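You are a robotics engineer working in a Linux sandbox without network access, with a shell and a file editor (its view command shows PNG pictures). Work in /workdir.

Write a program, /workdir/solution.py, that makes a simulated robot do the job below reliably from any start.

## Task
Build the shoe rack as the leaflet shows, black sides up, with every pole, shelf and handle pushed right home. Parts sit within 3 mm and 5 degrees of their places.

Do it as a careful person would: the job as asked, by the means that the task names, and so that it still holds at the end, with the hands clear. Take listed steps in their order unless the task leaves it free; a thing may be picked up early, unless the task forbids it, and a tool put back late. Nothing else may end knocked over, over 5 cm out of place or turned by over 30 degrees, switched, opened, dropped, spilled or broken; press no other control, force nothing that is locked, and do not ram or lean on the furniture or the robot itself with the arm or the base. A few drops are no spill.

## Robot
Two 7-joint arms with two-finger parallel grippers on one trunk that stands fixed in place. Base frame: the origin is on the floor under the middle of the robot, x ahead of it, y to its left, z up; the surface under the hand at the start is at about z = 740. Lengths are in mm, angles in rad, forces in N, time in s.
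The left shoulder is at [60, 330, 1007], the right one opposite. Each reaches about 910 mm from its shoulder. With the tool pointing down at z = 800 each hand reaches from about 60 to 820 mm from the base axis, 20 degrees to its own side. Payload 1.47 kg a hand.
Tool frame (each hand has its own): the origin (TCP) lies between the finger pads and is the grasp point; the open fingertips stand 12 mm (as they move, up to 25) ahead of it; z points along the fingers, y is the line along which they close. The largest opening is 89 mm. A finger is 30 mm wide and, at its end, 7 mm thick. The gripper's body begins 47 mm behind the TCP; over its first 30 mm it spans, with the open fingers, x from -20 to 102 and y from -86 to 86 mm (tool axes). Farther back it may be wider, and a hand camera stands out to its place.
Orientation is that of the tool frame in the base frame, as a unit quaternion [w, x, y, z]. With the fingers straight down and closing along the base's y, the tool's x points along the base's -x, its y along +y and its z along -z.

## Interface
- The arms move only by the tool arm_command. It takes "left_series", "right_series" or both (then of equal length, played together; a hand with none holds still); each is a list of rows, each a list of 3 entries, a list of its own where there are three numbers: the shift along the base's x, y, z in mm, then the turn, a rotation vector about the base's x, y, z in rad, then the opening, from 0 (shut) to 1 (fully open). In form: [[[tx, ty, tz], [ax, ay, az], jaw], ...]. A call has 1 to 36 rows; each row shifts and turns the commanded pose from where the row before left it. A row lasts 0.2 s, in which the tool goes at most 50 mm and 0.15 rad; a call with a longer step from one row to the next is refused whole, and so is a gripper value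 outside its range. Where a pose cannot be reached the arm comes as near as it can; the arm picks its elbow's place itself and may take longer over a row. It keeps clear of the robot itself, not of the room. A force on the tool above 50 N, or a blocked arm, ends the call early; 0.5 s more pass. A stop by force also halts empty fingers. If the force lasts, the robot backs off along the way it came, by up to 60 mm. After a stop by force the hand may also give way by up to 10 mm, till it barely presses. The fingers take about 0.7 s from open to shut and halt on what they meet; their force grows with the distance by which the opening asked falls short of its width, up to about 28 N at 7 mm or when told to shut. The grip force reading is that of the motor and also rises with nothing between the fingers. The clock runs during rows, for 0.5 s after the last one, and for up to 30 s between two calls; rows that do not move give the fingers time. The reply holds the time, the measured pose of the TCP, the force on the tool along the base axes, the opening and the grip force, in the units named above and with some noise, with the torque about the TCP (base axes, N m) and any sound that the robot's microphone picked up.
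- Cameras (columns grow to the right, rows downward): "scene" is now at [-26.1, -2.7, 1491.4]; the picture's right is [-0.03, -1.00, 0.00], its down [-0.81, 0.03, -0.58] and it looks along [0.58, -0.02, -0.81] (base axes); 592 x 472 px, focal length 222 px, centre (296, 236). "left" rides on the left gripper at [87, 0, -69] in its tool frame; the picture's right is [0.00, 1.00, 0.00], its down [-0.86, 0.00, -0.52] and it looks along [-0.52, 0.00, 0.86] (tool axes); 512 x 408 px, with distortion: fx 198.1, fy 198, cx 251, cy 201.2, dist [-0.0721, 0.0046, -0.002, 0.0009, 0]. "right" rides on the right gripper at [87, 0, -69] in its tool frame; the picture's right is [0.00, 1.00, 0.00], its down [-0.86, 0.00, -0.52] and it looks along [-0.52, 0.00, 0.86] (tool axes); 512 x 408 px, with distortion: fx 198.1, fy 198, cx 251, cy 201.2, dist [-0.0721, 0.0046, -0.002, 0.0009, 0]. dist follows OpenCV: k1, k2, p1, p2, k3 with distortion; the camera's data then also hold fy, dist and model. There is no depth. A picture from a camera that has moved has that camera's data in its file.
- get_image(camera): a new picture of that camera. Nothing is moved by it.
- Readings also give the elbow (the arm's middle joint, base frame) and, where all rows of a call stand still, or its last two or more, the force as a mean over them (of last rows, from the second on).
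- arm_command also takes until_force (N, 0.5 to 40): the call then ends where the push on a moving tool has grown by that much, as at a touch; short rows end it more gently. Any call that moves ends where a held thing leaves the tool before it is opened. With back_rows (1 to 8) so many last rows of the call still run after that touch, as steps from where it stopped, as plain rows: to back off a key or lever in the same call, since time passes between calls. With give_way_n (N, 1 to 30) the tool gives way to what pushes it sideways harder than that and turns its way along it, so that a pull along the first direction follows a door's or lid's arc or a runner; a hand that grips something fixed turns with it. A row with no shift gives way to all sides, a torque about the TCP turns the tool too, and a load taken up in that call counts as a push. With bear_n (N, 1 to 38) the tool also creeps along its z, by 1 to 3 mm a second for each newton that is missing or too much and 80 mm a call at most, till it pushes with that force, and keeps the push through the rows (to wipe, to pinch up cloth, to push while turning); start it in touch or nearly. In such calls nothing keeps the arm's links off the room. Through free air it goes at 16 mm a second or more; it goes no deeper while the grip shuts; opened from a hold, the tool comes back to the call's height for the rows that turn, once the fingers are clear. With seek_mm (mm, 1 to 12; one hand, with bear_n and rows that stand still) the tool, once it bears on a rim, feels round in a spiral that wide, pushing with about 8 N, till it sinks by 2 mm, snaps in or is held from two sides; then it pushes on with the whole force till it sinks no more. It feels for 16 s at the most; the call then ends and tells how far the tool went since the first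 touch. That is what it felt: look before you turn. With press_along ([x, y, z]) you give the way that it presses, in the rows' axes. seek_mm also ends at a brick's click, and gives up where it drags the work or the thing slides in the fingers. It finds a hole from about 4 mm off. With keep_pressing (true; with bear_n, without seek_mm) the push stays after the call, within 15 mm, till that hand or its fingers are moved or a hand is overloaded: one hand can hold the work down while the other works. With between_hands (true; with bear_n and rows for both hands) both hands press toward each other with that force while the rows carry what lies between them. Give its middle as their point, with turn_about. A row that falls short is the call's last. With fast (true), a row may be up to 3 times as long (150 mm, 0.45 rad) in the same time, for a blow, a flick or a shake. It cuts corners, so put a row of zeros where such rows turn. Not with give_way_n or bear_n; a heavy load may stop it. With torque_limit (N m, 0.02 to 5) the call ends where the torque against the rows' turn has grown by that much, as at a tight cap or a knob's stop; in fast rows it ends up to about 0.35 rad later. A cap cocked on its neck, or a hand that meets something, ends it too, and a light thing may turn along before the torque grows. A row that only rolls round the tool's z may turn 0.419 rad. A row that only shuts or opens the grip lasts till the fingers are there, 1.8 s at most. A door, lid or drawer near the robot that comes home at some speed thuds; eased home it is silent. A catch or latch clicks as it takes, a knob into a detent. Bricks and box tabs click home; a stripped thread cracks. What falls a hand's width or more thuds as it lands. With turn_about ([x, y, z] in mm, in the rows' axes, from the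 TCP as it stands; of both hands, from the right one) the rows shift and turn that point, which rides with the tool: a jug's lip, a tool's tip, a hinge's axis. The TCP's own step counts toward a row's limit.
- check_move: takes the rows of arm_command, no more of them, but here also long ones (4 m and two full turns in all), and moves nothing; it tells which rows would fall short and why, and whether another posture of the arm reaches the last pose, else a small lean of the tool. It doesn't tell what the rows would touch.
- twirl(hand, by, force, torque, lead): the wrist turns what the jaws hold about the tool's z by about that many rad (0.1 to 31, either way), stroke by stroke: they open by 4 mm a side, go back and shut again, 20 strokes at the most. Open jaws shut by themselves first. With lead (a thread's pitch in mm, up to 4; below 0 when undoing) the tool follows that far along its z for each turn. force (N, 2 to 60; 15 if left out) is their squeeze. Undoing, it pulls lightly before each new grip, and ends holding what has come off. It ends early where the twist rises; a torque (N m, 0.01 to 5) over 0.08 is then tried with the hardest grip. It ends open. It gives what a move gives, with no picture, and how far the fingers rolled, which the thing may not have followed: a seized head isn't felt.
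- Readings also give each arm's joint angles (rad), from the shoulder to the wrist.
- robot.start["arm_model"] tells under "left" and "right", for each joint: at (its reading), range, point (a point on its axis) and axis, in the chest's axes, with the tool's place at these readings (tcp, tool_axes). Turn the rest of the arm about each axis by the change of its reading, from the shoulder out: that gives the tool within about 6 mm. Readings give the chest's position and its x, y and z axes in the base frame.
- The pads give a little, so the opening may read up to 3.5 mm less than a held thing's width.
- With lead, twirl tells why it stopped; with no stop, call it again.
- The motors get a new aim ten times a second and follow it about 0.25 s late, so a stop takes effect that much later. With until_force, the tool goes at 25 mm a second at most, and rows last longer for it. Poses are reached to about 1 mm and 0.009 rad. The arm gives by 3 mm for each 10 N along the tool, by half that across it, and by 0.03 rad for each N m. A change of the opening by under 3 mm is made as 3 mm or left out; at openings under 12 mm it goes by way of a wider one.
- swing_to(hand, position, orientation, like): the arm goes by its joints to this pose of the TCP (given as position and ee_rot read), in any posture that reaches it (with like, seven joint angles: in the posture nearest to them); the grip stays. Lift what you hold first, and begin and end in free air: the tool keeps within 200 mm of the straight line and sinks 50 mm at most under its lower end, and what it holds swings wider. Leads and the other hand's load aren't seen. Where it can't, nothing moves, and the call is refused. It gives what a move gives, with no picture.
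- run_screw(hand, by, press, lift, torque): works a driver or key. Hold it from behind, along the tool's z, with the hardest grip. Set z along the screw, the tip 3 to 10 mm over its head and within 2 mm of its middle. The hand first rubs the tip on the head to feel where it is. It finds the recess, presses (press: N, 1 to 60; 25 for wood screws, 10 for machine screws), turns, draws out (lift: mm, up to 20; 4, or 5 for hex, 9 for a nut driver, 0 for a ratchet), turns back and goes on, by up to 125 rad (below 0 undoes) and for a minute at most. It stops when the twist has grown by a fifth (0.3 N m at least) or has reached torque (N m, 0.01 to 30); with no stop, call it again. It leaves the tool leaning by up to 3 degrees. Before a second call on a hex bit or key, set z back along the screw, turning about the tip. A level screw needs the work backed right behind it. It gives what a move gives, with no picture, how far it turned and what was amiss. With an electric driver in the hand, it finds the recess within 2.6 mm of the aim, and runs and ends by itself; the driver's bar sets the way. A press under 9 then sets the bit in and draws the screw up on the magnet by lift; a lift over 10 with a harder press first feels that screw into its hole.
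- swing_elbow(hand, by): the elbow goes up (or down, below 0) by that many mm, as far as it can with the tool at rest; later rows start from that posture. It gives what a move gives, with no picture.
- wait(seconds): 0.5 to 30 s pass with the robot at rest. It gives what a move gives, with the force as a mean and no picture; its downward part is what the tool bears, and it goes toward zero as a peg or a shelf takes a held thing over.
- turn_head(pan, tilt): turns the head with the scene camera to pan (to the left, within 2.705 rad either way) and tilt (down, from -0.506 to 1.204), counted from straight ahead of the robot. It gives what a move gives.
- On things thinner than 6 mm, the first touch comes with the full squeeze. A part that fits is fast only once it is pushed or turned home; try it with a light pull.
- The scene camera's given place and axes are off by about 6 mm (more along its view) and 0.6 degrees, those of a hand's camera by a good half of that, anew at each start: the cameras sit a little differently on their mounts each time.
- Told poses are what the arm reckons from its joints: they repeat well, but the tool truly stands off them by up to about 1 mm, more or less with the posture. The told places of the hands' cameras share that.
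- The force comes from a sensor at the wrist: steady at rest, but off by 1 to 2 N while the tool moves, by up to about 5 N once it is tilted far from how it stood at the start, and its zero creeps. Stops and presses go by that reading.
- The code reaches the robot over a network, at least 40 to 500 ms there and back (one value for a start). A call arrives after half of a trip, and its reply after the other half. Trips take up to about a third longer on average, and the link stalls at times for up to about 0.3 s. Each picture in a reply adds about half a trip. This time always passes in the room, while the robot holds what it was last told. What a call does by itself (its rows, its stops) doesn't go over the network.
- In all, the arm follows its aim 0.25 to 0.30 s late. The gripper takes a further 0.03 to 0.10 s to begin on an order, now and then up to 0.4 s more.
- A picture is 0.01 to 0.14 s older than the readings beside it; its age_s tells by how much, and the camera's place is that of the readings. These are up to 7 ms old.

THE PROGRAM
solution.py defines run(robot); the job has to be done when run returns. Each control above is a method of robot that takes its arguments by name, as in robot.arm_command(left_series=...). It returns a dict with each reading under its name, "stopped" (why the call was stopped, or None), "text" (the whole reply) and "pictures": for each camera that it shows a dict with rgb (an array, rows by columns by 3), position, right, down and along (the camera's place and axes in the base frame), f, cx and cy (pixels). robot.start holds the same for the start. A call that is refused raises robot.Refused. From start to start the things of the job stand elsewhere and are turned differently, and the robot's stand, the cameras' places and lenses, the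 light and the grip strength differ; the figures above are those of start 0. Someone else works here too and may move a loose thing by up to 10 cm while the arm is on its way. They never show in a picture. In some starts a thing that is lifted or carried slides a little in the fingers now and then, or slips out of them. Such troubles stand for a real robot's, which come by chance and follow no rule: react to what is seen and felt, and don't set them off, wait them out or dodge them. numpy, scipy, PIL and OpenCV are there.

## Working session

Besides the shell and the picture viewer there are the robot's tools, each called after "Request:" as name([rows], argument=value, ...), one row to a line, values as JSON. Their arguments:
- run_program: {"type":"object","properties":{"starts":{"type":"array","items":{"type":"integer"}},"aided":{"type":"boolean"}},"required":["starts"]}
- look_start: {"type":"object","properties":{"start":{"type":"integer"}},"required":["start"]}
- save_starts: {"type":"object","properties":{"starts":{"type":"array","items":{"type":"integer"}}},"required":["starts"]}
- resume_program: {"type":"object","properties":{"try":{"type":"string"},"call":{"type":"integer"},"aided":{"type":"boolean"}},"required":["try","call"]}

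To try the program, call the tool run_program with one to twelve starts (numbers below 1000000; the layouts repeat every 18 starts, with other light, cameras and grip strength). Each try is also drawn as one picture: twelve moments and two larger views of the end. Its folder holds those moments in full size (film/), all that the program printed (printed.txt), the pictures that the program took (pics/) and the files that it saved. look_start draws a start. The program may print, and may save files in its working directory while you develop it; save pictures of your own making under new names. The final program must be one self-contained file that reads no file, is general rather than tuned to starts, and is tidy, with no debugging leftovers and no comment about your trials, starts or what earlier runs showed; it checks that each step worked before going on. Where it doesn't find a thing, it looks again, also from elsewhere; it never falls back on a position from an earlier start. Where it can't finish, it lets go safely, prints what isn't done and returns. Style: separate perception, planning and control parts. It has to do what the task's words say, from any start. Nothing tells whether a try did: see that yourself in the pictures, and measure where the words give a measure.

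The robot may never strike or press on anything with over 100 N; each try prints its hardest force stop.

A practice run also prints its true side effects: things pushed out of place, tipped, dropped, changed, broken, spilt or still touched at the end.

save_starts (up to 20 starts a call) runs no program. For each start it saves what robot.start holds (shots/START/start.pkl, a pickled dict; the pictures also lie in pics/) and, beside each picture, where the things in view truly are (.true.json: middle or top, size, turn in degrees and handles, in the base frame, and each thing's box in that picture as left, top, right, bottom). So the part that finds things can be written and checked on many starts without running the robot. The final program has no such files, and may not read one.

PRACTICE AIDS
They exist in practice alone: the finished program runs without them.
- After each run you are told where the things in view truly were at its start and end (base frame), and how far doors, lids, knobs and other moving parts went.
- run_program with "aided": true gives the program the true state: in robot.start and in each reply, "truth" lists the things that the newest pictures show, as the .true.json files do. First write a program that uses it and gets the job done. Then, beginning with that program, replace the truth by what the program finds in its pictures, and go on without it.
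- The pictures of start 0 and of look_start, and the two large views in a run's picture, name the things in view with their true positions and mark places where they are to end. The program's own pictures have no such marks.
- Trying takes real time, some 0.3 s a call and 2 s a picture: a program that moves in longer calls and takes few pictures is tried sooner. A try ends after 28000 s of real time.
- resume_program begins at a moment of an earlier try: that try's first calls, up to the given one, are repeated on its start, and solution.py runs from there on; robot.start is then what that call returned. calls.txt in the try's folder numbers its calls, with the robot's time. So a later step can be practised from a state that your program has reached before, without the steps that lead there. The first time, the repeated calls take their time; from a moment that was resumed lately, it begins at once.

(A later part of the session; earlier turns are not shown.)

```bash
cd /workdir; cat src/a_head.py src/b_see.py
```

```text
"""Builds a three-tier shoe rack with two arms.

The file has four parts: perception (finding parts in pictures), planning (choosing hand poses that
can be reached and keep clear), control (moving, gripping and pressing) and the job itself.
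Lengths are in mm, angles in rad and forces in N. A pose is a 4 x 4 matrix.
"""
import contextlib
import functools
import itertools

import cv2
import numpy as np
from scipy.optimize import least_squares
from scipy.spatial.transform import Rotation

HANDS = ("left", "right")
SIDE = {"left": 1, "right": -1}
OTHER = {"left": "right", "right": "left"}
AHEAD, LEFT, UP = np.eye(3)
DEG = np.pi / 180

# Sizes of the parts.
TABLE_Z = 740.0
HALF_SPAN = 101.5        # from the middle of a rack's end to a socket; panels and handles match it
HALF_LENGTH = 203.0      # from the middle of a shelf to an end bar
SHELF_HEIGHT = 46.0
SOCKET_BORE = 5.25
SOCKET_DEPTH = 16.5
END_BAR_TOP = 33.0
END_BAR_WIDTH = 12.0
POLE_LENGTH = 158.0
POLE_RADIUS = 5.0
PANEL_HEIGHT = 120.0
SLEEVE_BORE = 7.5
SLEEVE_RADIUS = 9.5
HANDLE_HEIGHT = 53.0     # from the collars' seats to the middle of the bar
HANDLE_RADIUS = 7.5
HANDLE_BEND = 20.0
COLLAR_RADIUS = 8.5
COLLAR_LENGTH = 20.5
PEG_LENGTH = 16.0
BLOCK_SIZE = (50.0, 400.0, 38.0)
BLOCK_FLOOR = 6.0
HOLE_PITCH = 50.0
HOLE_RADIUS = 5.5
STAND_SIZE = (250.0, 80.0, 12.0)
PANEL_PITCH = 50.0
LEAFLET_SIZE = (10.0, 480.0, 300.0)
LEAFLET_LEAN = 25 * DEG
TIER = SHELF_HEIGHT + POLE_LENGTH - 2 * SOCKET_DEPTH


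class Mishap(Exception):
    """Something went otherwise than planned; the step may still be done by trying again."""


# ======================================================================================
# Geometry
# ======================================================================================

def unit(v):
    v = np.asarray(v, float)
    return v / np.maximum(np.linalg.norm(v, axis=-1, keepdims=True), 1e-9)


def shift(*offset):
    pose = np.eye(4)
    pose[:3, 3] = np.hstack(offset)
    return pose


def turn(rotation_vector, about=(0, 0, 0)):
    pose = np.eye(4)
    pose[:3, :3] = Rotation.from_rotvec(rotation_vector).as_matrix()
    pose[:3, 3] = about - pose[:3, :3] @ about
    return pose


def frame(origin, z, x):
    """The pose at origin with this z axis and its x axis as near to x as can be."""
    z = unit(z)
    y = unit(np.cross(z, x))
    pose = shift(origin)
    pose[:3, :3] = np.column_stack([np.cross(y, z), y, z])
    return pose


def level(origin, yaw):
    return shift(origin) @ turn(yaw * UP)


def nudge(pose, step, pivot=(0, 0, 0)):
    """The pose after a small shift and a turn about a pivot, all given in its own axes."""
    return pose @ shift(step[:3]) @ turn(step[3:], pivot)


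def inverse(pose):
    return np.linalg.inv(pose)


def place(pose, points):
    return np.asarray(points, float) @ pose[:3, :3].T + pose[:3, 3]


def origin_of(pose):
    return pose[:3, 3].copy()


def yaw_of(pose):
    return np.arctan2(pose[1, 0], pose[0, 0])


def moved_to(pose, origin):
    return shift(origin - pose[:3, 3]) @ pose


def difference(start, end):
    """The shift and the turn, in base axes, that lead from one pose to another."""
    return end[:3, 3] - start[:3, 3], Rotation.from_matrix(end[:3, :3] @ start[:3, :3].T).as_rotvec()


def blend(start, end, share):
    offset, rotation = difference(start, end)
    return shift(share * offset) @ turn(share * rotation, start[:3, 3]) @ start


def spaced(a, b, step):
    """Points from a to b, about step apart."""
    count = int(np.linalg.norm(np.subtract(b, a)) / step) + 2
    return np.linspace(a, b, count)


def corner(x_sign, y_sign, z=SHELF_HEIGHT):
    """A socket's place in the frame of a shelf: x across it, y along it, z up from its feet."""
    return np.array([x_sign * HALF_SPAN, y_sign * HALF_LENGTH, z])


def shelf_between(near, far, near_side, across):
    """The pose of a shelf from the middles of its ends, at socket height, and the direction across it."""
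    along = unit(near - far) * near_side
    return frame(near, np.cross(across, along), np.cross(along, np.cross(across, along))) @ shift(-corner(0, near_side))


def hole_in_block(hole, z=BLOCK_SIZE[2]):
    """A hole's place in the frame of the block; the holes are counted from the left."""
    return np.array([0, (3.5 - hole) * HOLE_PITCH, z])


CORNERS = list(itertools.product((-1, 1), (1, -1)))


# ======================================================================================
# Perception
# ======================================================================================

LIGHT, WOOD = 0, 1


class View:
    """A picture with its camera: samples brightness and wood colour at points in space."""

    def __init__(self, picture, pose=None):
        self.pose = self.told_pose(picture) if pose is None else pose
        self.focal = np.array([picture["f"], picture.get("fy", picture["f"])], np.float32)
        self.centre = np.array([picture["cx"], picture["cy"]], np.float32)
        self.distortion = [float(k) for k in picture.get("dist", np.zeros(5))]
        rgb = np.asarray(picture["rgb"], np.float32)
        light = rgb.mean(axis=2)
        bright = np.percentile(light, 85)
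        white = np.median(rgb[light > 0.8 * bright], axis=0)
        smooth = cv2.GaussianBlur(rgb / white, (0, 0), 0.7)
        wood = (smooth[..., 0] - smooth[..., 2]) / (smooth[..., 0] + smooth[..., 2] + 0.15)
        self.layers = np.dstack([light / bright, 2 * wood]).astype(np.float32)

    @staticmethod
    def told_pose(picture):
        return frame(picture["position"], picture["along"], picture["right"])

    @property
    def eye(self):
        return origin_of(self.pose)

    def project(self, points):
        """Pixel positions of points; far outside the picture for those behind the camera."""
        local = (np.asarray(points, np.float32) - self.eye.astype(np.float32)) @ self.pose[:3, :3].astype(np.float32)
        depth = np.maximum(local[..., 2], 1e-2)
        x, y = np.clip(local[..., 0] / depth, -2.4, 2.4), np.clip(local[..., 1] / depth, -2.4, 2.4)
        k1, k2, p1, p2, k3 = self.distortion
        r2 = x * x + y * y
        gain = 1 + r2 * (k1 + r2 * (k2 + r2 * k3)) + 2 * (p1 * y + p2 * x)
        return np.stack([x * gain + p2 * r2, y * gain + p1 * r2], axis=-1) * self.focal + self.centre

    def sample(self, pixels, layer):
        """Values at rows of pixel positions, from the layer named for each row; NaN where unseen."""
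        pixels = np.ascontiguousarray(pixels, np.float32)
        values = cv2.remap(self.layers, pixels, None, cv2.INTER_LINEAR, borderValue=(np.nan, np.nan))
        return np.where(np.reshape(layer, (-1, 1)) == WOOD, values[..., WOOD], values[..., LIGHT])

    def hide(self, points):
        """Leaves out the part of the picture that a convex body with these corners covers."""
        hull = cv2.convexHull(np.round(self.project(points)).astype(np.int32))
        cv2.fillConvexPoly(self.layers, hull, (np.nan, np.nan))

    def hide_gripper(self, tool, opening):
        tip = fingertip_reach(opening)
        for sign in (1, -1):
            for half_width, part in ((15.5, [(0, tip), (8, tip), (0, tip - 45), (8, tip - 45)]),
                                     (9, [(0, tip - 14), (14, tip - 14), (0, tip - 45), (18, tip - 45)]),
                                     (13, [(0, tip - 42), (22, tip - 42), (-5, -50), (48, -50), (48, -43)])):
                points = [(x, sign * max(opening / 2 + y, 0), z) for y, z in part for x in (-half_width, half_width)]
                self.hide(place(tool, points))
        for y in range(-90, 90, 20):
            self.hide(place(tool, list(itertools.product((-22, 22), (y, y + 20), (-46, -70)))))


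def fingertip_reach(opening):
    """How far the fingertips stand ahead of the TCP."""
    return 24 - 12 * (opening / 89) ** 2


# An outline is an array with a row for each bit of edge: its place, the direction in which the
# picture gets brighter (or more wood-coloured) across it, and the layer that shows it.

def edges(points, directions, layer=LIGHT):
    points, directions = np.broadcast_arrays(points, unit(directions))
    return np.column_stack([points, directions, np.full(len(points), layer)])


def ring_edges(centre, radius, count=20):
    """A level circle that is darker inside."""
    angles = np.arange(count) * 2 * np.pi / count
    outward = np.column_stack([np.cos(angles), np.sin(angles), 0 * angles])
    return edges(centre + radius * outward, outward)


def tube_edges(a, b, radius, eye, bright, step=6):
    points = spaced(a, b, step)
    across = unit(np.cross(np.subtract(b, a), points - eye))
    sense = -1 if bright else 1
    return np.vstack([edges(points + s * radius * across, sense * s * across) for s in (1, -1)])


def dome_edges(centre, axis, radius, eye, bright, count=9):
    """The rounded end of a tube that points along axis."""
    across = unit(np.cross(axis, centre - eye))
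    forward = unit(np.cross(centre - eye, across))
    angles = np.linspace(0.15, np.pi - 0.15, count)[:, None]
    outward = np.cos(angles) * across + np.sin(angles) * forward
    return edges(centre + radius * outward, -outward if bright else outward)


def board_outline(size, eye, step=16):
    """The silhouette of a wooden box that stands on its frame's origin."""
    rows = []
    for axis, sign in itertools.product((0, 1), (1, -1)):
        outward, along = sign * np.eye(3)[axis], np.eye(3)[1 - axis]
        facing = eye @ outward > size[axis] / 2
        middle = outward * size[axis] / 2 + (0 if facing else size[2]) * UP
        half = along * (size[1 - axis] / 2 - 5)
        rows.append(edges(spaced(middle - half, middle + half, min(step, size[1 - axis] / 6)), -outward, WOOD))
    return np.vstack(rows)


def block_outline(eye, empty_holes=()):
    holes = [ring_edges(hole_in_block(hole), HOLE_RADIUS) for hole in empty_holes]
    return np.vstack([board_outline(BLOCK_SIZE, eye)] + holes)


def stand_outline(eye):
    return board_outline(STAND_SIZE, eye)


def cloth_outline(eye):
    rows = []
    for sign in (1, -1):
        rows.append(edges(spaced((-85, sign * 183.5, 30), (85, sign * 183.5, 30), 12), sign * LEFT))
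        rod = tube_edges((sign * 91, -172, 24), (sign * 91, 172, 24), 6, eye, bright=False, step=20)
        rows.append(rod[rod[:, 3] * sign > 0])
    return np.vstack(rows)


def shelf_outline(eye, open_sockets=()):
    rows = [cloth_outline(eye)] + [ring_edges(corner(*signs), SOCKET_BORE) for signs in open_sockets]
    for end, edge in itertools.product((1, -1), (1, -1)):
        y = end * HALF_LENGTH + edge * END_BAR_WIDTH / 2
        rows.append(edges(spaced((-78, y, END_BAR_TOP), (78, y, END_BAR_TOP), 12), -edge * LEFT))
    return np.vstack(rows)


def leg_outline(eye, y):
    """In a handle's frame, x leads from between the collars' seats to the bar, and y along the bar."""
    parts = ((POLE_RADIUS - PEG_LENGTH, -5, POLE_RADIUS), (2, COLLAR_LENGTH - 2, COLLAR_RADIUS),
             (COLLAR_LENGTH + 3, HANDLE_HEIGHT - HANDLE_BEND, HANDLE_RADIUS))
    rows = [tube_edges((start, y, 0), (end, y, 0), radius, eye, True, 3) for start, end, radius in parts]
    return np.vstack(rows + [dome_edges(np.array([POLE_RADIUS - PEG_LENGTH, y, 0]), -AHEAD, POLE_RADIUS, eye, True)])


def handle_outline(eye):
    straight = HALF_SPAN - HANDLE_BEND
    bar = tube_edges((HANDLE_HEIGHT, -straight, 0), (HANDLE_HEIGHT, straight, 0), HANDLE_RADIUS, eye, True, 5)
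    return np.vstack([bar, leg_outline(eye, HALF_SPAN), leg_outline(eye, -HALF_SPAN)])


def search(view, outline, poses, width, contrast=0.12):
    """Scores each pose by how clearly the outline shows there, width mm to either side of its edges."""
    rows = outline(place(inverse(poses[len(poses) // 2]), view.eye))
    scores = []
    for batch in np.array_split(np.asarray(poses, np.float32), len(poses) // 2000 + 1):
        sides = []
        for sense in (1, -1):
            points = np.column_stack([rows[:, :3] + sense * width * rows[:, 3:6], np.ones(len(rows))])
            placed = (points.astype(np.float32) @ batch[:, :3].reshape(-1, 4).T).reshape(len(rows), -1, 3)
            sides.append(view.sample(view.project(placed), rows[:, 6]))
        scores.append(np.nan_to_num(np.tanh((sides[0] - sides[1]) / contrast)).mean(axis=0))
    return np.concatenate(scores)


def poses_around(pose, reach, step, yaw_reach=0.0, yaw_step=1.0):
    """A grid of poses shifted in a pose's own xy plane and turned about its z."""
    def grid(limit, stride):
        return np.arange(-int(limit / stride), int(limit / stride) + 1) * stride

    xs, ys = (grid(limit, step) for limit in np.broadcast_to(reach, 2))
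    offsets = np.array(list(itertools.product(xs, ys, [0]))) @ pose[:3, :3].T
    turned = np.array([pose @ turn(yaw * UP) for yaw in grid(yaw_reach, yaw_step)])
    poses = np.repeat(turned[:, None], len(offsets), axis=1)
    poses[:, :, :3, 3] += offsets
    return poses.reshape(-1, 4, 4)


def best_pose(view, outline, poses, width, contrast=0.12):
    scores = search(view, outline, poses, width, contrast)
    return poses[np.argmax(scores)], float(scores.max())


def measure_edges(view, rows, pose, reach):
    """For each bit of edge: its place, its normal in the picture, the offset (px) and strength found."""
    points = place(pose, rows[:, :3])
    pixels = view.project(points)
    normals = rows[:, 3:6] @ pose[:3, :3].T
    across = view.project(points + 0.5 * normals) - pixels
    sight = unit(points - view.eye)
    tangents = np.where(np.abs(rows[:, 5:6]) < 1e-9, np.cross(pose[:3, 2], normals), np.cross(sight, normals))
    along = unit(view.project(points + 0.5 * unit(tangents)) - pixels)
    across = unit(across - along * np.sum(across * along, axis=1, keepdims=True))
    offsets = np.arange(-reach - 1.5, reach + 1.51, 0.5)
    spots = pixels[:, None] + offsets[:, None] * across[:, None]
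    profile = sum(view.sample(spots + k * along[:, None], rows[:, 6]) for k in (-0.7, 0, 0.7)) / 3
    seen = np.isfinite(profile).all(axis=1)
    profile = np.nan_to_num(profile)
    slope = (profile[:, 4:] + profile[:, 3:-1] - profile[:, 1:-3] - profile[:, :-4]) / 3
    offsets = offsets[2:-2]
    is_peak = (slope[:, 1:-1] >= slope[:, :-2]) & (slope[:, 1:-1] >= slope[:, 2:])
    appeal = is_peak * np.sqrt(np.maximum(slope[:, 1:-1], 0)) * np.exp(-0.5 * (offsets[1:-1] / reach) ** 2)
    peak = np.argmax(appeal, axis=1) + 1
    before, top, after = (slope[np.arange(len(rows)), peak + k] for k in (-1, 0, 1))
    found = offsets[peak] + 0.25 * np.clip((after - before) / np.maximum(2 * top - before - after, 1e-9), -1, 1)
    strength = np.where(appeal.max(axis=1) > 0, top, 0)
    return points[seen], across[seen], found[seen], strength[seen]


def fit(view, outline, pose, spread, reaches=(4, 3, 2, 1.5, 1.5), faint=0.02, pivot=(0, 0, 0)):
    """Draws a pose onto the edges in the view.

    spread says how far the pose may be off along and about its own axes. Blur shifts all edges to
    their bright or dark side alike, so that shift is fitted too. Returns the pose and the share of
    the outline that edges back.
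    """
    spread, probes = np.asarray(spread, float), np.repeat([0.5, 2e-3], 3)
    start, change, support = pose, np.zeros(7), 0.0
    for reach in reaches:
        rows = outline(place(inverse(pose), view.eye))
        points, across, offsets, strength = measure_edges(view, rows, pose, reach)
        local = place(inverse(pose), points)
        moves = [view.project(place(nudge(pose, probe, pivot), local)) - view.project(points) for probe in np.diag(probes)]
        slopes = np.column_stack([np.einsum("kni,ni->nk", moves, across) / probes * spread, np.full(len(offsets), 0.4)])
        weights = strength ** 2 / (strength ** 2 + faint ** 2)
        step, change[6] = np.zeros(7), 0
        for scale in (reach, reach / 2, reach / 2.5, reach / 2.5):
            trust = weights / (1 + ((offsets - slopes @ step) / scale) ** 2) ** 2 / 0.5 ** 2
            step = np.linalg.solve(slopes.T * trust @ slopes + np.eye(7), slopes.T * trust @ offsets - change)
        change += step
        pose = nudge(start, change[:6] * spread, pivot)
        support = float(np.sum(weights * (np.abs(offsets - slopes @ step) < 0.8)) / len(rows))
    return pose, support


def find_on_table(view, outline, guess, reach, yaw_reach, step=6.0, contrast=0.12):
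    """Searches round a guess for a thing that lies on the table. Returns its pose and a score."""
    pose, score = best_pose(view, outline, poses_around(guess, reach, step, yaw_reach, step / 150), step, contrast)
    pose, _ = best_pose(view, outline, poses_around(pose, step, step / 3, step / 150, step / 450), step / 2, contrast)
    pose, _ = fit(view, outline, pose, (3, 3, 0, 0, 0, 0.02), (3, 2, 2))
    return pose, score


def find_bore(view, guess, radius, reach, rim=1.6, contrast=0.15):
    """The middle of a dark, level opening near a guess and at the guess's height, or None."""
    def mouth(eye):
        return ring_edges(np.zeros(3), radius)

    pose, score = best_pose(view, mouth, poses_around(shift(guess), reach, 1.0), rim, contrast)
    if score < 0.7:
        return None
    pose, _ = best_pose(view, mouth, poses_around(pose, 2, 0.5), rim / 2, 2 * contrast)
    pose, support = fit(view, mouth, pose, (2, 2, 0, 0, 0, 0), (2, 1.5, 1.5), faint=contrast / 7.5)
    return origin_of(pose) if support > 0.65 else None


def find_sockets(view, shelf, reach, corners=CORNERS):
    """The sockets of a shelf that the view shows, by corner."""
    found = {signs: find_bore(view, place(shelf, corner(*signs)), SOCKET_BORE, reach) for signs in corners}
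    return {signs: spot for signs, spot in found.items() if spot is not None}


def find_panel(view, guess, reach):
    """The pose of the middle of an upright panel's top edge, by the mouths of its sleeves, or None."""
    local = [(-HALF_SPAN, 0, 0), (HALF_SPAN, 0, 0)]
    mouths = [find_bore(view, spot, SLEEVE_BORE, reach, 1.1, 0.04) for spot in place(guess, local)]
    if mouths[0] is None or mouths[1] is None or abs(np.linalg.norm(mouths[1] - mouths[0]) - 2 * HALF_SPAN) > 4:
        return None
    return match_level(guess, local, mouths, np.ones(2))


def match_level(pose, local, seen, weights):
    """Shifts and turns a pose about the vertical so that its local points fall on those seen."""
    placed, seen = place(pose, local), np.asarray(seen)
    middle, seen_middle = (np.average(points, axis=0, weights=weights) for points in (placed, seen))
    a, b = placed - middle, seen - seen_middle
    yaw = np.arctan2(weights @ np.cross(a, b)[:, 2], weights @ np.sum(a[:, :2] * b[:, :2], axis=1) + 1e-9)
    return shift((seen_middle - middle) * (1, 1, 0)) @ turn(yaw * UP, middle) @ pose


def settle_on_sockets(view, shelf, sockets):
    """The shelf's pose that agrees with the sockets seen; near ones count most."""
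    weights = np.array([np.linalg.norm(spot - view.eye) ** -4 for spot in sockets.values()])
    return match_level(shelf, [corner(*signs) for signs in sockets], list(sockets.values()), weights / weights.sum())


def find_shelf_outline(view, guess, reach=120, yaw_reach=15 * DEG):
    """A level shelf, by its cloth and then its end bars. Returns the pose and the share backed by edges."""
    pose, _ = find_on_table(view, cloth_outline, guess, reach, yaw_reach)
    pose, _ = best_pose(view, shelf_outline, poses_around(pose, (4, 80), 2.0, 0.01, 0.005), 2.5)
    return fit(view, shelf_outline, pose, (3, 3, 0, 0, 0, 0.02), (3, 2, 1.5))


def find_held_shelf(view, guess, held_side):
    """The pose of a shelf that hangs by one end bar, from a view of its other end, or None."""
    far = [signs for signs in CORNERS if signs[1] != held_side]
    outline, pivot = functools.partial(shelf_outline, open_sockets=far), corner(0, held_side, END_BAR_TOP)
    steps = itertools.product(np.arange(-3, 3.1, 1.5), held_side * np.arange(-0.09, 0.18, 0.005), np.arange(-0.04, 0.041, 0.004))
    pose, _ = best_pose(view, outline, np.array([nudge(guess, (0, y, 0, pitch, 0, yaw), pivot) for y, pitch, yaw in steps]), 2.0)
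    pose, _ = fit(view, outline, pose, (1, 2, 1, 0.02, 0.01, 0.02), (3, 2, 1.5), pivot=pivot)
    sockets = find_sockets(view, pose, 3, far)
    return settle_on_sockets(view, pose, sockets) if len(sockets) == 2 else None


def find_shelf(view, guess, reach=120, yaw_reach=15 * DEG):
    """A level shelf, by its outline and then its sockets. Returns the pose and the sockets, or None."""
    pose, _ = find_shelf_outline(view, guess, reach, yaw_reach)
    sockets = find_sockets(view, pose, 8)
    while len(sockets) >= 2:
        settled = settle_on_sockets(view, pose, sockets)
        misfit = {signs: np.linalg.norm(place(settled, corner(*signs)) - spot) / np.linalg.norm(spot - view.eye)
                  for signs, spot in sockets.items()}
        worst = max(misfit, key=misfit.get)
        if misfit[worst] < 0.02:
            return settled, sockets
        del sockets[worst]
    return None


def find_handle(view, guess, reach, yaw_reach):
    """The pose of a handle that lies on the table, or None."""
    pose, score = find_on_table(view, handle_outline, guess, reach, yaw_reach, 5.0, 0.06)
    return pose if score > 0.55 else None


def find_held_handle(view, guess, leg):
    """The pose of a handle that is held by its bar, from one leg in front of a dark shelf, or None."""
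    outline, pivot = functools.partial(leg_outline, y=leg * HALF_SPAN), (HANDLE_HEIGHT, 0, 0)
    steps = itertools.product(np.arange(-16, 16.1, 1.0), np.arange(-0.4, 0.41, 0.015))
    pose, _ = best_pose(view, outline, np.array([nudge(guess, (0, y, 0, 0, roll, 0), pivot) for y, roll in steps]), 1.5)
    pose, support = fit(view, outline, pose, (0.3, 2, 0.3, 0, 0.03, 0), (4, 3, 3), pivot=pivot)
    return pose if support > 0.4 else None


def solve_mount(sightings, shelf):
    """How a hand camera truly sits, from its sightings of a shelf's sockets from several poses.

    A sighting is the camera's assumed pose, a corner and the direction to it in the camera's axes.
    Returns the step from the assumed pose to the true one, the shelf's pose and the typical misfit.
    """
    def shelf_at(values):
        return nudge(shelf, (values[6], values[7], 0, 0, 0, values[8]))

    def misfits(values):
        gaps = []
        for camera, signs, direction in sightings:
            spot = place(inverse(nudge(camera, values[:6])) @ shelf_at(values), corner(*signs))
            gaps.append((unit(spot) - direction) * 250)
        return np.concatenate(gaps + [values[:3] / 12, values[3:6] / 0.02])

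    result = least_squares(misfits, np.zeros(9), loss="cauchy", f_scale=0.7, x_scale=[1, 1, 1] + [4e-3] * 3 + [1, 1, 4e-3])
    return result.x[:6], shelf_at(result.x), float(np.median(np.linalg.norm(result.fun[:-6].reshape(-1, 3), axis=1)))


class Cameras:
    """Takes pictures. A hand camera's pose is the hand's pose with the camera's mount on it."""

    def __init__(self, robot, tools):
        self.robot = robot
        self.head = np.array(robot.start["head pan, tilt"])
        self.mount = {hand: inverse(tools[hand]) @ View.told_pose(robot.start["pictures"][hand]) for hand in HANDS}

    def overview(self, pan=0.0, tilt=0.0):
        """A picture from the head, turned by this much from how it stood at the start."""
        aim = np.add(self.robot.start["head pan, tilt"], (pan, tilt))
        if np.abs(aim - self.head).max() > 0.01:
            self.robot.turn_head(pan=float(aim[0]), tilt=float(np.clip(aim[1], -0.5, 1.2)))
            self.head = aim
        return View(self.robot.get_image(camera="scene")["pictures"]["scene"])

    def from_hand(self, hand, tool, opening):
        view = View(self.robot.get_image(camera=hand)["pictures"][hand], tool @ self.mount[hand])
        view.hide_gripper(tool, opening)
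        return view
```

```bash
cd /workdir; cat src/c_plan.py src/d_move.py
```

```text
# ======================================================================================
# Planning
# ======================================================================================

UPPER_ARM, FOREARM = 297.7, 351.1
WRIST_BACK, WRIST_ASIDE = 247.0, 76.0
EASY_STRETCH, FULL_STRETCH = 600.0, 636.0
CAMERA_IN_TOOL = np.array([87.0, 0.0, -69.0])


class Layout:
    """Where the parts are believed to be, and what of the rack stands."""

    def __init__(self):
        self.rack = None          # pose of the base shelf
        self.block = self.leaflet = None
        self.full_holes = list(range(8))
        self.spare_shelves, self.stands, self.spare_handles = {}, {}, {}
        self.full_slots = {hand: [-1, 1] for hand in HANDS}
        self.top_level = 0
        self.rack_poles, self.rack_panels, self.rack_handles = [], [], []

    def fence_off_leaflet(self):
        """The leaflet leans back from behind the left spare shelf, to the left of the block."""
        to_rack = inverse(self.rack)
        behind = place(to_rack @ self.spare_shelves["left"], [corner(*signs) for signs in CORNERS])[:, 0].max()
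        beside = place(to_rack @ self.block, (0, BLOCK_SIZE[1] / 2, 0))[1]
        self.leaflet = self.rack @ shift(behind + 15, beside + 20 + LEAFLET_SIZE[1] / 2, 0) @ turn(LEAFLET_LEAN * LEFT)

    def shelf(self, storey):
        return self.rack @ shift(0, 0, storey * TIER)

    def socket(self, storey, signs):
        return place(self.shelf(storey), corner(*signs))

    def open_sockets(self, storey):
        return [signs for signs in CORNERS if (storey, signs) not in self.rack_poles and signs[1] not in self.rack_handles]

    def pole_top(self, storey, signs):
        return self.socket(storey, signs) + (POLE_LENGTH - SOCKET_DEPTH) * UP

    def rack_end(self, storey, side):
        """The pose midway between the mouths of the two sockets at one end of a shelf."""
        return self.shelf(storey) @ shift(0, side * HALF_LENGTH, SHELF_HEIGHT)

    def hole_floor(self, hole):
        return place(self.block, hole_in_block(hole, BLOCK_FLOOR))

    def empty_holes(self):
        return [hole for hole in range(8) if hole not in self.full_holes]

    def slot(self, hand, slot):
        """The pose of the middle of a panel's top edge; slot 1 is the one further from the rack."""
        return self.stands[hand] @ shift(0, slot * SIDE[hand] * PANEL_PITCH / 2, STAND_SIZE[2] + PANEL_HEIGHT)

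    def boxes(self):
        """Everything that is in the way, by name: the pose of its foot's middle, and its size."""
        pole = (2 * POLE_RADIUS + 4, 2 * POLE_RADIUS + 4, POLE_LENGTH)
        shelf = (2 * HALF_SPAN + 17, 2 * HALF_LENGTH + 17, SHELF_HEIGHT)
        panel = (2 * (HALF_SPAN + SLEEVE_RADIUS), 2 * SLEEVE_RADIUS, PANEL_HEIGHT)
        boxes = {"table": (shift(600, 0, TABLE_Z - 40), (860, 1800, 40))}
        if self.rack is None:
            return boxes
        boxes["block"] = (self.block, BLOCK_SIZE)
        boxes["leaflet"] = (self.leaflet, LEAFLET_SIZE)
        boxes.update({("hole", hole): (shift(self.hole_floor(hole)), pole) for hole in self.full_holes})
        boxes.update({("spare", hand): (pose, shelf) for hand, pose in self.spare_shelves.items()})
        for hand, slots in self.full_slots.items():
            boxes.update({("slot", hand, slot): (self.slot(hand, slot) @ shift(-PANEL_HEIGHT * UP), panel) for slot in slots})
        boxes.update({("shelf", storey): (self.shelf(storey), shelf) for storey in range(self.top_level + 1)})
        for storey, signs in self.rack_poles:
            boxes["pole", storey, signs] = (shift(self.pole_top(storey, signs) - POLE_LENGTH * UP), pole)
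        boxes.update({("panel", storey, side): (self.rack_end(storey, side), panel) for storey, side in self.rack_panels})
        boxes.update({("handle", side): (self.rack_end(2, side), panel[:2] + (62,)) for side in self.rack_handles})
        return boxes


def tool_pose(tcp, heading, tilt):
    """Fingers down, the camera toward heading; with tilt the fingers lean that way too."""
    ahead = np.array([np.cos(heading), np.sin(heading), 0])
    return frame(tcp, np.sin(tilt) * ahead - np.cos(tilt) * UP, np.cos(tilt) * ahead + np.sin(tilt) * UP)


def viewing_pose(target, heading, tilt, distance, off_axis=22 * DEG):
    """The tool pose from which the hand's camera sees target, that far off the fingers' direction."""
    sight = CAMERA_IN_TOOL + distance * np.array([-np.sin(off_axis), 0, np.cos(off_axis)])
    return tool_pose(target, heading, tilt) @ shift(-sight)


def stages(start, route, most_turn=0.7):
    """Cuts a route into parts, none of which turns the hand by much more than most_turn."""
    stage, turned = [], 0.0
    for goal in route:
        angle = np.linalg.norm(difference(start, goal)[1])
        count = int(angle / most_turn) + 1
        for k in range(count):
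            if stage and turned + angle / count > most_turn:
                yield stage
                stage, turned = [], 0.0
            stage.append(blend(start, goal, (k + 1) / count))
            turned += angle / count
        start = goal
    yield stage


def tilts_near(liked, least, most):
    """Tilts between two limits in degrees, each with a cost that grows away from the liked one."""
    return {tilt * DEG: abs(tilt - liked) / 2.5 for tilt in range(least, most + 1, 5)}


def hand_balls(opening):
    """Balls (x, y, z, radius) in the tool frame that cover the gripper and its camera."""
    tip, gap = fingertip_reach(opening), opening / 2
    balls = [(92, 0, -80, 20), (60, 0, -106, 10), (0, 0, -195, 41), (0, 0, -247, 48), (0, 0, -68, 25)]
    for s in (1, -1):
        balls += [(x, s * (gap + 3.5), tip - 5, 5) for x in (-10, 10)]
        balls += [(x, s * (gap + 6), tip - 22, 8) for x in (-8, 8)]
        balls += [(0, s * (gap + 9), tip - 42, 14), (0, s * (gap + 26), -48, 14), (0, s * (46 + 0.6 * gap), -52, 13)]
        balls += [(-43, s * 8, z, 15) for z in (-86, -106)]
        balls += [(0, s * 27, -70, 26), (0, s * 20, -110, 32), (0, s * 10, -150, 39)]
    return np.array(balls, float)


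def rod_balls(a, b, radius):
    points = spaced(a, b, max(2 * radius, 20))
    return np.column_stack([points, np.full(len(points), radius)])


class Planner:
    """Chooses among hand poses and ways by how well the arm reaches and keeps clear."""

    def __init__(self, robot, layout):
        self.layout = layout
        chest = np.array(robot.start["chest position"])
        self.shoulder = {hand: chest + robot.start["arm_model"][hand]["point"][0] for hand in HANDS}

    def bearing(self, hand, point):
        """The direction from the shoulder to a point, seen from above."""
        offset = point - self.shoulder[hand]
        return np.arctan2(offset[1], offset[0])

    def wrists(self, hand, poses):
        along = poses[..., :3, 2]
        back = poses[..., :3, 3] - WRIST_BACK * along
        home = self.shoulder[hand] - back
        return back + WRIST_ASIDE * unit(home - along * np.sum(home * along, axis=-1, keepdims=True))

    def stretch(self, hand, poses):
        return np.linalg.norm(self.wrists(hand, poses) - self.shoulder[hand], axis=-1)

    def elbow_droop(self, hand, pose, elbow):
        """How far the elbow is under the highest place that it can have with the hand at this pose."""
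        line = unit(self.wrists(hand, pose) - self.shoulder[hand])
        arm = elbow - self.shoulder[hand]
        bulge = arm - line * (arm @ line)
        return np.linalg.norm(bulge) * np.hypot(line[0], line[1]) - bulge[2]

    def balls(self, hand, poses, opening, load=None):
        """For each pose, balls that cover the hand, what it holds, the wrist and the forearm."""
        local = hand_balls(opening) if load is None else np.vstack([hand_balls(opening), load])
        centres = np.einsum("nij,kj->nki", poses[:, :3, :3], local[:, :3]) + poses[:, None, :3, 3]
        wrists = self.wrists(hand, poses)
        home = unit(self.shoulder[hand] - wrists)
        rise = unit(UP - home * home[:, 2:])
        span = self.stretch(hand, poses)[:, None]
        angle = np.arccos(np.clip((FOREARM ** 2 + span ** 2 - UPPER_ARM ** 2) / (2 * FOREARM * span), -1, 1)) + 0.15
        lengths = np.array([0, 60, 120, 180, 240, 300])[None, :, None]
        arm = wrists[:, None] + lengths * (np.cos(angle) * home + np.sin(angle) * rise)[:, None]
        return np.concatenate([centres, arm], axis=1), np.concatenate([local[:, 3], [56, 50, 48, 48, 52, 56]])

    def gaps(self, hand, poses, opening, load=None, ignore=()):
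        """For each pose, the least distance between the arm with its load and anything else."""
        centres, radii = self.balls(hand, poses, opening, load)
        least = np.full(len(poses), np.inf)
        for name, (foot, size) in self.layout.boxes().items():
            if name not in ignore:
                outside = np.abs(place(inverse(foot @ shift(0, 0, size[2] / 2)), centres)) - np.divide(size, 2)
                distance = np.linalg.norm(np.maximum(outside, 0), axis=-1) + np.minimum(outside.max(axis=-1), 0)
                least = np.minimum(least, (distance - radii).min(axis=1))
        return least

    def strain(self, hand, path, opening, load=None, ignore=(), margin=25.0):
        """What speaks against a path: coming near things, and stretching the arm."""
        poses = [path[0]]
        for start, end in zip(path, path[1:]):
            offset, rotation = difference(start, end)
            count = int(max(np.linalg.norm(offset) / 25, np.linalg.norm(rotation) / 0.12)) + 1
            poses += [blend(start, end, (k + 1) / count) for k in range(count)]
        poses = np.array(poses)
        gaps, stretch = self.gaps(hand, poses, opening, load, ignore), self.stretch(hand, poses).max()
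        crowding = np.sum(np.maximum(margin - gaps, 0) ** 2) / margin + 100 * max(4 - gaps.min(), 0)
        return crowding + max(stretch - EASY_STRETCH, 0) ** 2 / 30 + 100 * max(stretch - FULL_STRETCH, 0)

    def within_reach(self, hand, pose):
        """The pose, drawn toward the shoulder if the arm would have to stretch for it."""
        for _ in range(3):
            home = unit((self.shoulder[hand] - origin_of(pose)) * (1, 1, 0))
            pose = shift(home * max(self.stretch(hand, pose) - EASY_STRETCH - 15, 0)) @ pose
        return pose

    def route(self, hand, start, goal, opening, load=None, ignore=()):
        """Poses that lead from start to goal: straight, or up and over."""
        routes = [[goal]]
        for rise in (0, 40, 80, 130, 180, 240):
            height = max(start[2, 3], goal[2, 3]) + rise
            over = [self.within_reach(hand, shift((height - pose[2, 3]) * UP) @ pose) for pose in (start, goal)]
            routes.append(over + [goal])

        def cost(route):
            length = np.linalg.norm(np.diff([origin_of(pose) for pose in [start] + route], axis=0), axis=1).sum()
            return length / 10 + self.strain(hand, [start] + route, opening, load, ignore, margin=45.0)

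        return min(routes, key=cost)

    def best_stance(self, hand, point, path_for, opening, manners, ignore=(), swings=(0, -15, 15, -30, 30, -50, 50, -75, 75)):
        """The heading and manner for working at a point; path_for gives the poses that they lead to.

        manners holds the choices other than the heading, such as tilts, each with what speaks against it.
        """
        def cost(stance):
            swing, manner = stance
            path = path_for(self.bearing(hand, point) + swing * DEG, manner)
            return abs(swing) / 5 + manners[manner] + self.strain(hand, path, opening, None, ignore)

        swing, manner = min(itertools.product(swings, manners), key=cost)
        return self.bearing(hand, point) + swing * DEG, manner

    def best_hold(self, hand, holds, paths, opening, ignore=()):
        """Of the hand's poses on a part, in order of liking, the one that suits the part's paths best."""
        def cost(index):
            return 2 * index + sum(self.strain(hand, [pose @ holds[index] for pose in path], opening, None, ignore)
                                   for path in paths)

        return holds[min(range(len(holds)), key=cost)]

    def rest(self, hand):
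        """A pose off to the hand's side, clear of the rack and of the other arm."""
        y = SIDE[hand] * 400.0 if self.layout.rack is None else self.layout.rack[1, 3] + SIDE[hand] * 440.0
        tcp = np.array([300.0, y, 1180.0])
        return tool_pose(tcp, self.bearing(hand, tcp), 0)


# ======================================================================================
# Control
# ======================================================================================

FULL_OPENING = 89.0
MAX_ROWS = 36


class Load:
    """A part in a hand."""

    def __init__(self, tool, part, rods, source, width):
        self.taken_at = tool                   # the hand's pose when it gripped
        self.pose = inverse(tool) @ part       # the part's pose in the tool frame
        self.rods = rods                       # (start, end, radius) of rods that cover it, in its own frame
        self.source = source                   # its name in the layout
        self.width = width                     # the opening read when it is held

    def balls(self):
        return np.vstack([rod_balls(*place(self.pose, [a, b]), radius) for a, b, radius in self.rods])


class Arms:
    """Moves the hands. Rows count from the commanded pose, so that pose is tracked as the aim."""

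    def __init__(self, robot):
        self.robot = robot
        self.reading = robot.start
        self.aim = {hand: self.pose(hand) for hand in HANDS}
        self.jaw = {hand: 1.0 for hand in HANDS}
        self.load = {hand: None for hand in HANDS}

    def pose(self, hand):
        w, x, y, z = self.reading[hand + "_ee_rot"]
        return shift(self.reading[hand + "_position"]) @ turn(Rotation.from_quat([x, y, z, w]).as_rotvec())

    def force(self, hand):
        return np.array(self.reading[hand + "_contact_force"], float)

    def opening(self, hand):
        return self.reading[hand + "_opening"]

    def elbow(self, hand):
        return np.array(self.reading[hand + "_elbow"], float)

    def is_twisted(self, hand):
        """Whether the upper arm has rolled far round, which it may when it passes through the upright."""
        return abs(self.reading[hand + "_joint angles"][2]) > 0.7

    def send(self, hand, rows, **options):
        """Plays rows. Returns False if they were cut short, and raises if a part was lost."""
        for first in range(0, len(rows), MAX_ROWS):
            self.reading = self.robot.arm_command(**{hand + "_series": rows[first:first + MAX_ROWS]}, **options)
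            cut_short = self.reading["stopped"] or "out of reach" in self.reading["text"]
            if cut_short:
                self.aim[hand] = self.pose(hand)
            self.check_loads()
            if cut_short:
                return False
        return True

    def check_loads(self):
        for hand, load in self.load.items():
            if load and self.opening(hand) < load.width / 2:
                self.load[hand] = None
                raise Mishap(f"the part slipped out of the {hand} hand")

    def follow(self, hand, path, stride=40.0, twist=0.13, **options):
        """Goes through poses in straight lines, at stride mm a row. Returns False if stopped."""
        rows = []
        for goal in path:
            offset, rotation = difference(self.aim[hand], goal)
            count = int(max(np.linalg.norm(offset) / stride, np.linalg.norm(rotation) / twist)) + 1
            rows += [[(offset / count).tolist(), (rotation / count).tolist(), self.jaw[hand]]] * count
            if goal is not path[-1]:
                rows.append(self.still(hand))
            self.aim[hand] = goal
        return self.send(hand, rows, **options)

    def still(self, hand):
        return [[0, 0, 0], [0, 0, 0], self.jaw[hand]]

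    def travel(self, hand, path, stride=40.0, twist=0.13):
        """Goes through free air, and makes sure that the hand arrives."""
        for _ in range(3):
            self.follow(hand, path, stride, twist)
            offset, rotation = difference(self.pose(hand), path[-1])
            if self.reading["stopped"]:
                raise Mishap(f"the {hand} arm was stopped on its way: {self.reading['stopped']}")
            if np.linalg.norm(offset) < 2 and np.linalg.norm(rotation) < 0.015:
                return
            self.aim[hand], path = self.pose(hand), path[-1:]
        if np.linalg.norm(offset) > 6:
            raise Mishap(f"the {hand} arm did not get to where it was sent")

    def move_by(self, hand, offset, stride=15.0, **options):
        return self.follow(hand, [shift(offset) @ self.aim[hand]], stride, **options)

    def align(self, hand, goal, points, tolerance=0.4):
        """Corrects the hand until these points of the tool frame are where goal would put them."""
        points = np.atleast_2d(points)
        for _ in range(4):
            placed, wanted = place(self.pose(hand), points), place(goal, points)
            if np.linalg.norm(placed - wanted, axis=1).max() < tolerance:
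                return
            rotation = difference(self.pose(hand), goal)[1] * (len(points) > 1)
            fix = shift(np.mean(wanted - placed, axis=0)) @ turn(rotation, placed.mean(axis=0))
            self.follow(hand, [fix @ self.aim[hand]], 10.0)

    def grip(self, hand, opening):
        """Sets the opening in mm (0 grips firmly), and returns the opening read."""
        self.jaw[hand] = min(opening / FULL_OPENING, 1.0)
        self.send(hand, [self.still(hand)] * 3)
        return self.opening(hand)

    def take(self, hand, part, rods, source, widths):
        """Grips a part. Returns whether the opening is one of those that fit it."""
        width = self.grip(hand, 0)
        if widths[0] < width < widths[1]:
            self.load[hand] = Load(self.pose(hand), part, rods, source, width)
        return self.load[hand] is not None

    def release(self, hand, opening):
        self.load[hand] = None
        self.grip(hand, opening)

    def touch(self, hand, offset, force=3.0, stride=2.0):
        """Moves by offset till the hand meets something. Returns whether it did."""
        return not self.move_by(hand, offset, stride, until_force=force)

    def press(self, hand, point, force, lowest, free_force):
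        """Pushes a point of the tool frame straight down, till the force or the height is reached.

        The arm gives sideways under load, which is made up for at each step. Returns the point's
        height and the force at the end, and then takes the load off.
        """
        start = self.pose(hand)
        for _ in range(20):
            pose = self.pose(hand)
            spot, push = place(pose, point), self.force(hand)[2] - free_force[2]
            if push > force - 3 or spot[2] < lowest + 0.3:
                break
            sink = np.clip((force - push) / 2.8, 1, 8)
            drift = (place(start, point) - spot) * (1, 1, 0)
            fix = shift(drift - sink * UP) @ turn(difference(pose, start)[1], spot)
            if not self.follow(hand, [fix @ self.aim[hand]], 3.0):
                break
        height, push = place(self.pose(hand), point)[2], self.force(hand)[2] - free_force[2]
        self.follow(hand, [self.pose(hand)], 6.0)
        return height, push

    def swing_to(self, hand, pose, bearing):
        """Goes by the joints to a pose with the camera outward, with the elbow right above the arm."""
        x, y, z, w = Rotation.from_matrix(pose[:3, :3]).as_quat()
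        upright = [-SIDE[hand] * bearing, -0.5, 0.0, 1.9, 0.0, 1.7, 0.0]
        try:
            self.reading = self.robot.swing_to(hand=hand, position=origin_of(pose).tolist(), orientation=[w, x, y, z],
                                               like=upright)
            self.aim[hand] = self.pose(hand)
        except self.robot.Refused:
            self.travel(hand, [pose])

    def raise_elbow(self, hand):
        with contextlib.suppress(self.robot.Refused):
            self.reading = self.robot.swing_elbow(hand=hand, by=250)
```

```bash
cd /workdir; sed -n 1,270p src/e_job.py
```

```text
# ======================================================================================
# The job
# ======================================================================================

FINGERTIPS = np.array([0, 0, fingertip_reach(0)])
FINGER_HALF_WIDTH = 15.0
POLE_GRIPS = (25, 16, 8)   # how far under its top a pole may be held
SHELF_GRIP_LEAN = 7 * DEG  # leaning outward, the fingers bear the shelf's overhang without slipping
HANDLE_FELT_TOP = 58.0     # a handle's top over its seats, as the pads feel it under a firm push
HOME = 2.0                 # how far above its seat a pressed part may be felt
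TRIES = 5

POLE_RODS = [((0, 0, 5), (0, 0, POLE_LENGTH - 5), POLE_RADIUS)]
PANEL_RODS = [((-HALF_SPAN, 0, -z), (HALF_SPAN, 0, -z), 10) for z in (10, 60, 110)]
SHELF_RODS = [(corner(x, 1, 23), corner(x, -1, 23), 23) for x in (-0.9, 0, 0.9)]
HANDLE_RODS = [((x, HALF_SPAN, 0), (x, -HALF_SPAN, 0), 9) for x in (-8, 22, HANDLE_HEIGHT)]


class Builder:
    """Builds the rack in the leaflet's order. Each hand serves its own end of the rack.

    A step goes on from whatever state it finds, so after a mishap it is simply called again.
    """

    def __init__(self, robot):
        self.arms = Arms(robot)
        self.cameras = Cameras(robot, self.arms.aim)
        self.layout = Layout()
        self.planner = Planner(robot, self.layout)
        self.at_rest = {hand: False for hand in HANDS}

    def steps(self):
        """The steps as (name, method, arguments)."""
        steps = [("finding the parts", self.survey, ())]
        steps += [(f"checking the {hand} camera", self.calibrate, (hand,)) for hand in HANDS]
        for storey in (0, 1):
            for hand, x_sign in itertools.product(HANDS, (-1, 1)):
                name = f"{'front' if x_sign < 0 else 'rear'} {hand} pole on shelf {storey + 1}"
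                steps.append((name, self.fit_pole, (hand, storey, (x_sign, SIDE[hand]))))
            steps += [(f"{hand} panel on shelf {storey + 1}", self.fit_panel, (hand, storey)) for hand in HANDS[::-1]]
            steps.append((f"shelf {storey + 2}", self.fit_shelf, (HANDS[storey], storey + 1)))
        return steps + [(f"{hand} handle", self.fit_handle, (hand,)) for hand in HANDS]

    def build(self):
        """Does the steps, and leaves the hands empty and clear. Returns the names of the steps not done."""
        steps = self.steps()
        while steps and self.attempt(*steps[0]):
            del steps[0]
        for hand in HANDS:
            self.attempt(f"clearing the {hand} hand", self.withdraw, (hand,))
        return [name for name, _, _ in steps]

    def attempt(self, name, method, arguments):
        for _ in range(TRIES):
            try:
                method(*arguments)
                return True
            except (Mishap, self.arms.robot.Refused) as trouble:
                print(f"{name}: {trouble}")
        return False

    # ---- getting about ----

    def look(self, hand):
        return self.cameras.from_hand(hand, self.arms.pose(hand), self.arms.opening(hand))

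    def go(self, hand, goal, ignore=(), stride=40.0):
        load, balls = self.arms.load[hand], None
        if load:
            ignore, balls = [*ignore, load.source], load.balls()
        route = self.planner.route(hand, self.arms.aim[hand], goal, self.arms.opening(hand), balls, ignore)
        self.at_rest[hand] = False
        for stage in stages(self.arms.aim[hand], route):
            self.arms.travel(hand, stage, stride)
            for _ in range(2):
                if self.planner.elbow_droop(hand, stage[-1], self.arms.elbow(hand)) > 15:
                    self.arms.raise_elbow(hand)

    def rest(self, hand):
        if not self.at_rest[hand]:
            pose = self.planner.rest(hand)
            self.go(hand, pose)
            if self.arms.is_twisted(hand):
                self.arms.swing_to(hand, pose, self.planner.bearing(hand, origin_of(pose)))
            self.at_rest[hand] = True

    def put_back(self, hand):
        """Sets what the hand holds down where it was taken from."""
        load = self.arms.load[hand]
        self.go(hand, shift(135 * UP) @ load.taken_at, stride=20.0)
        self.arms.touch(hand, -140 * UP, 3.0, 4.5)
        self.arms.release(hand, load.width + 8)
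        self.arms.move_by(hand, 70 * UP)

    def withdraw(self, hand):
        if self.arms.load[hand]:
            self.put_back(hand)
        self.rest(hand)

    # ---- finding things ----

    def survey(self):
        for hand in HANDS:
            pose = self.planner.rest(hand)
            self.arms.swing_to(hand, pose, self.planner.bearing(hand, origin_of(pose)))
        for pan, tilt in ((0, 0), (0.25, 0.1), (-0.25, 0.1)):
            if self.find_parts(self.cameras.overview(pan, tilt)):
                self.layout.fence_off_leaflet()
                return
        self.layout.rack = None
        raise Mishap("not all parts were found")

    def find_parts(self, view):
        """Enters in the layout roughly where the parts are. Returns whether all showed clearly."""
        layout, scores = self.layout, []

        def find(outline, guess, reach, yaw_reach, contrast):
            pose, score = find_on_table(view, outline, guess, reach, yaw_reach * DEG, 8, contrast)
            scores.append(score)
            return pose

        layout.rack = find(cloth_outline, level((500, 0, TABLE_Z), 0), (160, 240), 25, 0.12)
        layout.block = find(block_outline, layout.rack @ shift(240, 0, 0), (120, 200), 35, 0.3)
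        for hand, side in SIDE.items():
            layout.stands[hand] = find(stand_outline, layout.rack @ shift(60, side * 300, 0), (200, 100), 25, 0.3)
            beyond = layout.rack @ shift(60, side * 500, 0) @ turn(side * 90 * DEG * UP)
            layout.spare_shelves[hand] = find(cloth_outline, beyond, (140, 220), 25, 0.12)
            layout.spare_handles[hand] = layout.rack @ shift(-220, side * 135, COLLAR_RADIUS)
        return min(scores) > 0.2

    def calibrate(self, hand):
        """Finds how the hand's camera sits, from views of the base shelf's sockets."""
        self.rest(OTHER[hand])
        self.arms.grip(hand, 0)
        layout, sightings = self.layout, []
        for swing, tilt, distance, inward in ((0, 20, 330, 130), (80, 5, 270, 0), (-80, 5, 270, 60),
                                              (-30, 35, 270, 30), (10, 0, 250, 0)):
            target = place(layout.rack_end(0, SIDE[hand]), (0, -SIDE[hand] * inward, 0))
            heading = self.planner.bearing(hand, target) + SIDE[hand] * swing * DEG
            self.go(hand, viewing_pose(target, heading, tilt * DEG, distance))
            view = self.look(hand)
            found = find_shelf(view, layout.rack)
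            if found:
                layout.rack, sockets = found
                sightings += [(view.pose, signs, unit((spot - view.eye) @ view.pose[:3, :3])) for signs, spot in sockets.items()]
        if len(sightings) < 8:
            raise Mishap("too few sockets of the base shelf were seen")
        step, rack, misfit = solve_mount(sightings, layout.rack)
        if misfit > 1.0:
            raise Mishap("the views of the base shelf do not agree")
        layout.rack, self.cameras.mount[hand] = rack, nudge(self.cameras.mount[hand], step)
        layout.block = self.find_fixture(hand, "block", block_outline, layout.block, 0.55)
        layout.stands[hand] = self.find_fixture(hand, "panel stand", stand_outline, layout.stands[hand], 0.4)

    def find_fixture(self, hand, name, outline, guess, clear_score):
        """Finds a wooden fixture from right above it, or else from other sides."""
        target = origin_of(guess) + 30 * UP
        for swing, tilt, distance in ((0, 20, 320), (-25, 30, 350), (25, 25, 350)):
            heading = (yaw_of(guess) + self.planner.bearing(hand, target)) / 2 + swing * DEG
            self.go(hand, self.planner.within_reach(hand, viewing_pose(target, heading, tilt * DEG, distance, 14 * DEG)))
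            pose, score = find_on_table(self.look(hand), outline, guess, 70, 10 * DEG, 5, 0.3)
            if score > clear_score:
                return pose
        raise Mishap(f"the {name} was not found")

    def track_rack(self, hand):
        """Finds the rack again by its top shelf. Returns how far it had moved."""
        layout = self.layout
        before = layout.shelf(layout.top_level)
        pose, support = find_shelf_outline(self.look(hand), before)
        if support < 0.35:
            raise Mishap("the rack was not found")
        layout.rack = pose @ shift(-layout.top_level * TIER * UP)
        return np.linalg.norm(difference(before, pose)[0])

    def sight_sockets(self, hand, storey, wanted):
        """Finds open sockets of the rack's top shelf, and with them the rack. Returns them by corner."""
        layout, view = self.layout, self.look(hand)
        sockets = find_sockets(view, layout.shelf(storey), 10, layout.open_sockets(storey))
        if not set(wanted) <= set(sockets):
            self.watch_end(hand, storey)
            self.track_rack(hand)
            raise Mishap("the socket was not where it was expected")
        layout.rack = settle_on_sockets(view, layout.shelf(storey), sockets) @ shift(-storey * TIER * UP)
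        return sockets

    # ---- pressing ----

    def press_home(self, hand, top, dome, ignore, force):
        """Presses with the shut fingertips on a spot that is at top once the part is home.

        dome is the spot's radius, or 0 where it is flat. Returns how far above home it ends.
        """
        arms = self.arms
        if arms.jaw[hand] > 0:
            arms.grip(hand, 0)
        contact = FINGERTIPS if dome else FINGERTIPS - FINGER_HALF_WIDTH * AHEAD

        def approach(heading, tilt):
            touching = tool_pose(top - dome * UP, heading, tilt) @ shift(-contact - dome * UP)
            return [shift(rise * UP) @ touching for rise in (22, 0)]

        tilts = tilts_near(5, 5, 30)
        hover, home = approach(*self.planner.best_stance(hand, top, approach, 0, tilts, ignore, swings=(0, -30, 30)))
        self.go(hand, hover, ignore)
        arms.align(hand, hover, contact, 1.0)
        free, wanted = arms.force(hand), place(home, contact)[2]
        arms.touch(hand, -28 * UP, 3.0, 2.5)
        height, push = arms.press(hand, contact, force, wanted - 8, free)
        arms.travel(hand, [hover], 10.0)
        if height < wanted - 4:
            raise Mishap("the part was not under the fingers that were to press it")
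        return height - wanted

    # ---- poles ----

    def fit_pole(self, hand, storey, signs):
        self.rest(OTHER[hand])
        if (storey, signs) not in self.layout.rack_poles:
            if not self.arms.load[hand]:
                self.fetch_pole(hand, self.layout.socket(storey, signs))
            self.insert_pole(hand, storey, signs)
        top, name = self.layout.pole_top(storey, signs), ("pole", storey, signs)
        if not any(self.press_home(hand, top, POLE_RADIUS, [name], force) < HOME for force in (35.0, 45.0)):
            raise Mishap("the pole did not go home")

    def track_block(self, hand, empty_holes):
        outline = functools.partial(block_outline, empty_holes=empty_holes)
        self.layout.block, _ = fit(self.look(hand), outline, self.layout.block, (2, 2, 0, 0, 0, 0.005))

    def fetch_pole(self, hand, socket):
        """Draws a pole from the block, in a hold that also suits its socket. A pole's frame is at its lower tip."""
        layout, arms, planner = self.layout, self.arms, self.planner
        own = [hole for hole in layout.full_holes if (hole < 4) == (hand == "left")]
        hole = min(own, key=lambda hole: abs(hole - 3.5))

        def holding(tip, heading, tilt, depth):
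            return tool_pose(tip + (POLE_LENGTH - depth) * UP, heading, tilt)

        def approach(heading, hold):
            return [holding(layout.hole_floor(hole) + rise * UP, heading, *hold) for rise in (hold[1] + 35, 0)]

        holds = {(tilt, depth): cost + max(POLE_GRIPS) - depth
                 + planner.strain(hand, [holding(socket + 16 * UP, planner.bearing(hand, socket), tilt, depth)], 10)
                 for tilt, cost in tilts_near(15, 0, 35).items() for depth in POLE_GRIPS}
        stance = planner.best_stance(hand, layout.hole_floor(hole), approach, 24, holds, [("hole", hole)])
        arms.grip(hand, 24)
        self.go(hand, approach(*stance)[0])
        self.track_block(hand, layout.empty_holes())
        hover, grasp = approach(*stance)
        if arms.follow(hand, [grasp], 5.0, until_force=5.0):
            arms.align(hand, grasp, np.zeros(3), 0.7)
            arms.take(hand, level(layout.hole_floor(hole), stance[0]), POLE_RODS, ("hole", hole), (7, 12))
        load = arms.load[hand]
        if not load:
            arms.grip(hand, 24)
            arms.travel(hand, [hover], 15.0)
            raise Mishap("no pole came between the fingers")
        arms.move_by(hand, (BLOCK_SIZE[2] - BLOCK_FLOOR + 30) * UP, 6.0)
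        self.track_block(hand, layout.empty_holes() + [hole])
        tip = layout.hole_floor(hole) + (arms.pose(hand)[2, 3] - load.taken_at[2, 3]) * UP
        load.pose = inverse(arms.pose(hand)) @ level(tip, stance[0])

    def insert_pole(self, hand, storey, signs):
        layout, arms, load = self.layout, self.arms, self.arms.load[hand]
        socket, tip = layout.socket(storey, signs), origin_of(load.pose)

        def above_socket(heading, tilt):
            return [level(socket + rise * UP, heading) @ inverse(load.pose) for rise in (20, -SOCKET_DEPTH)]
```

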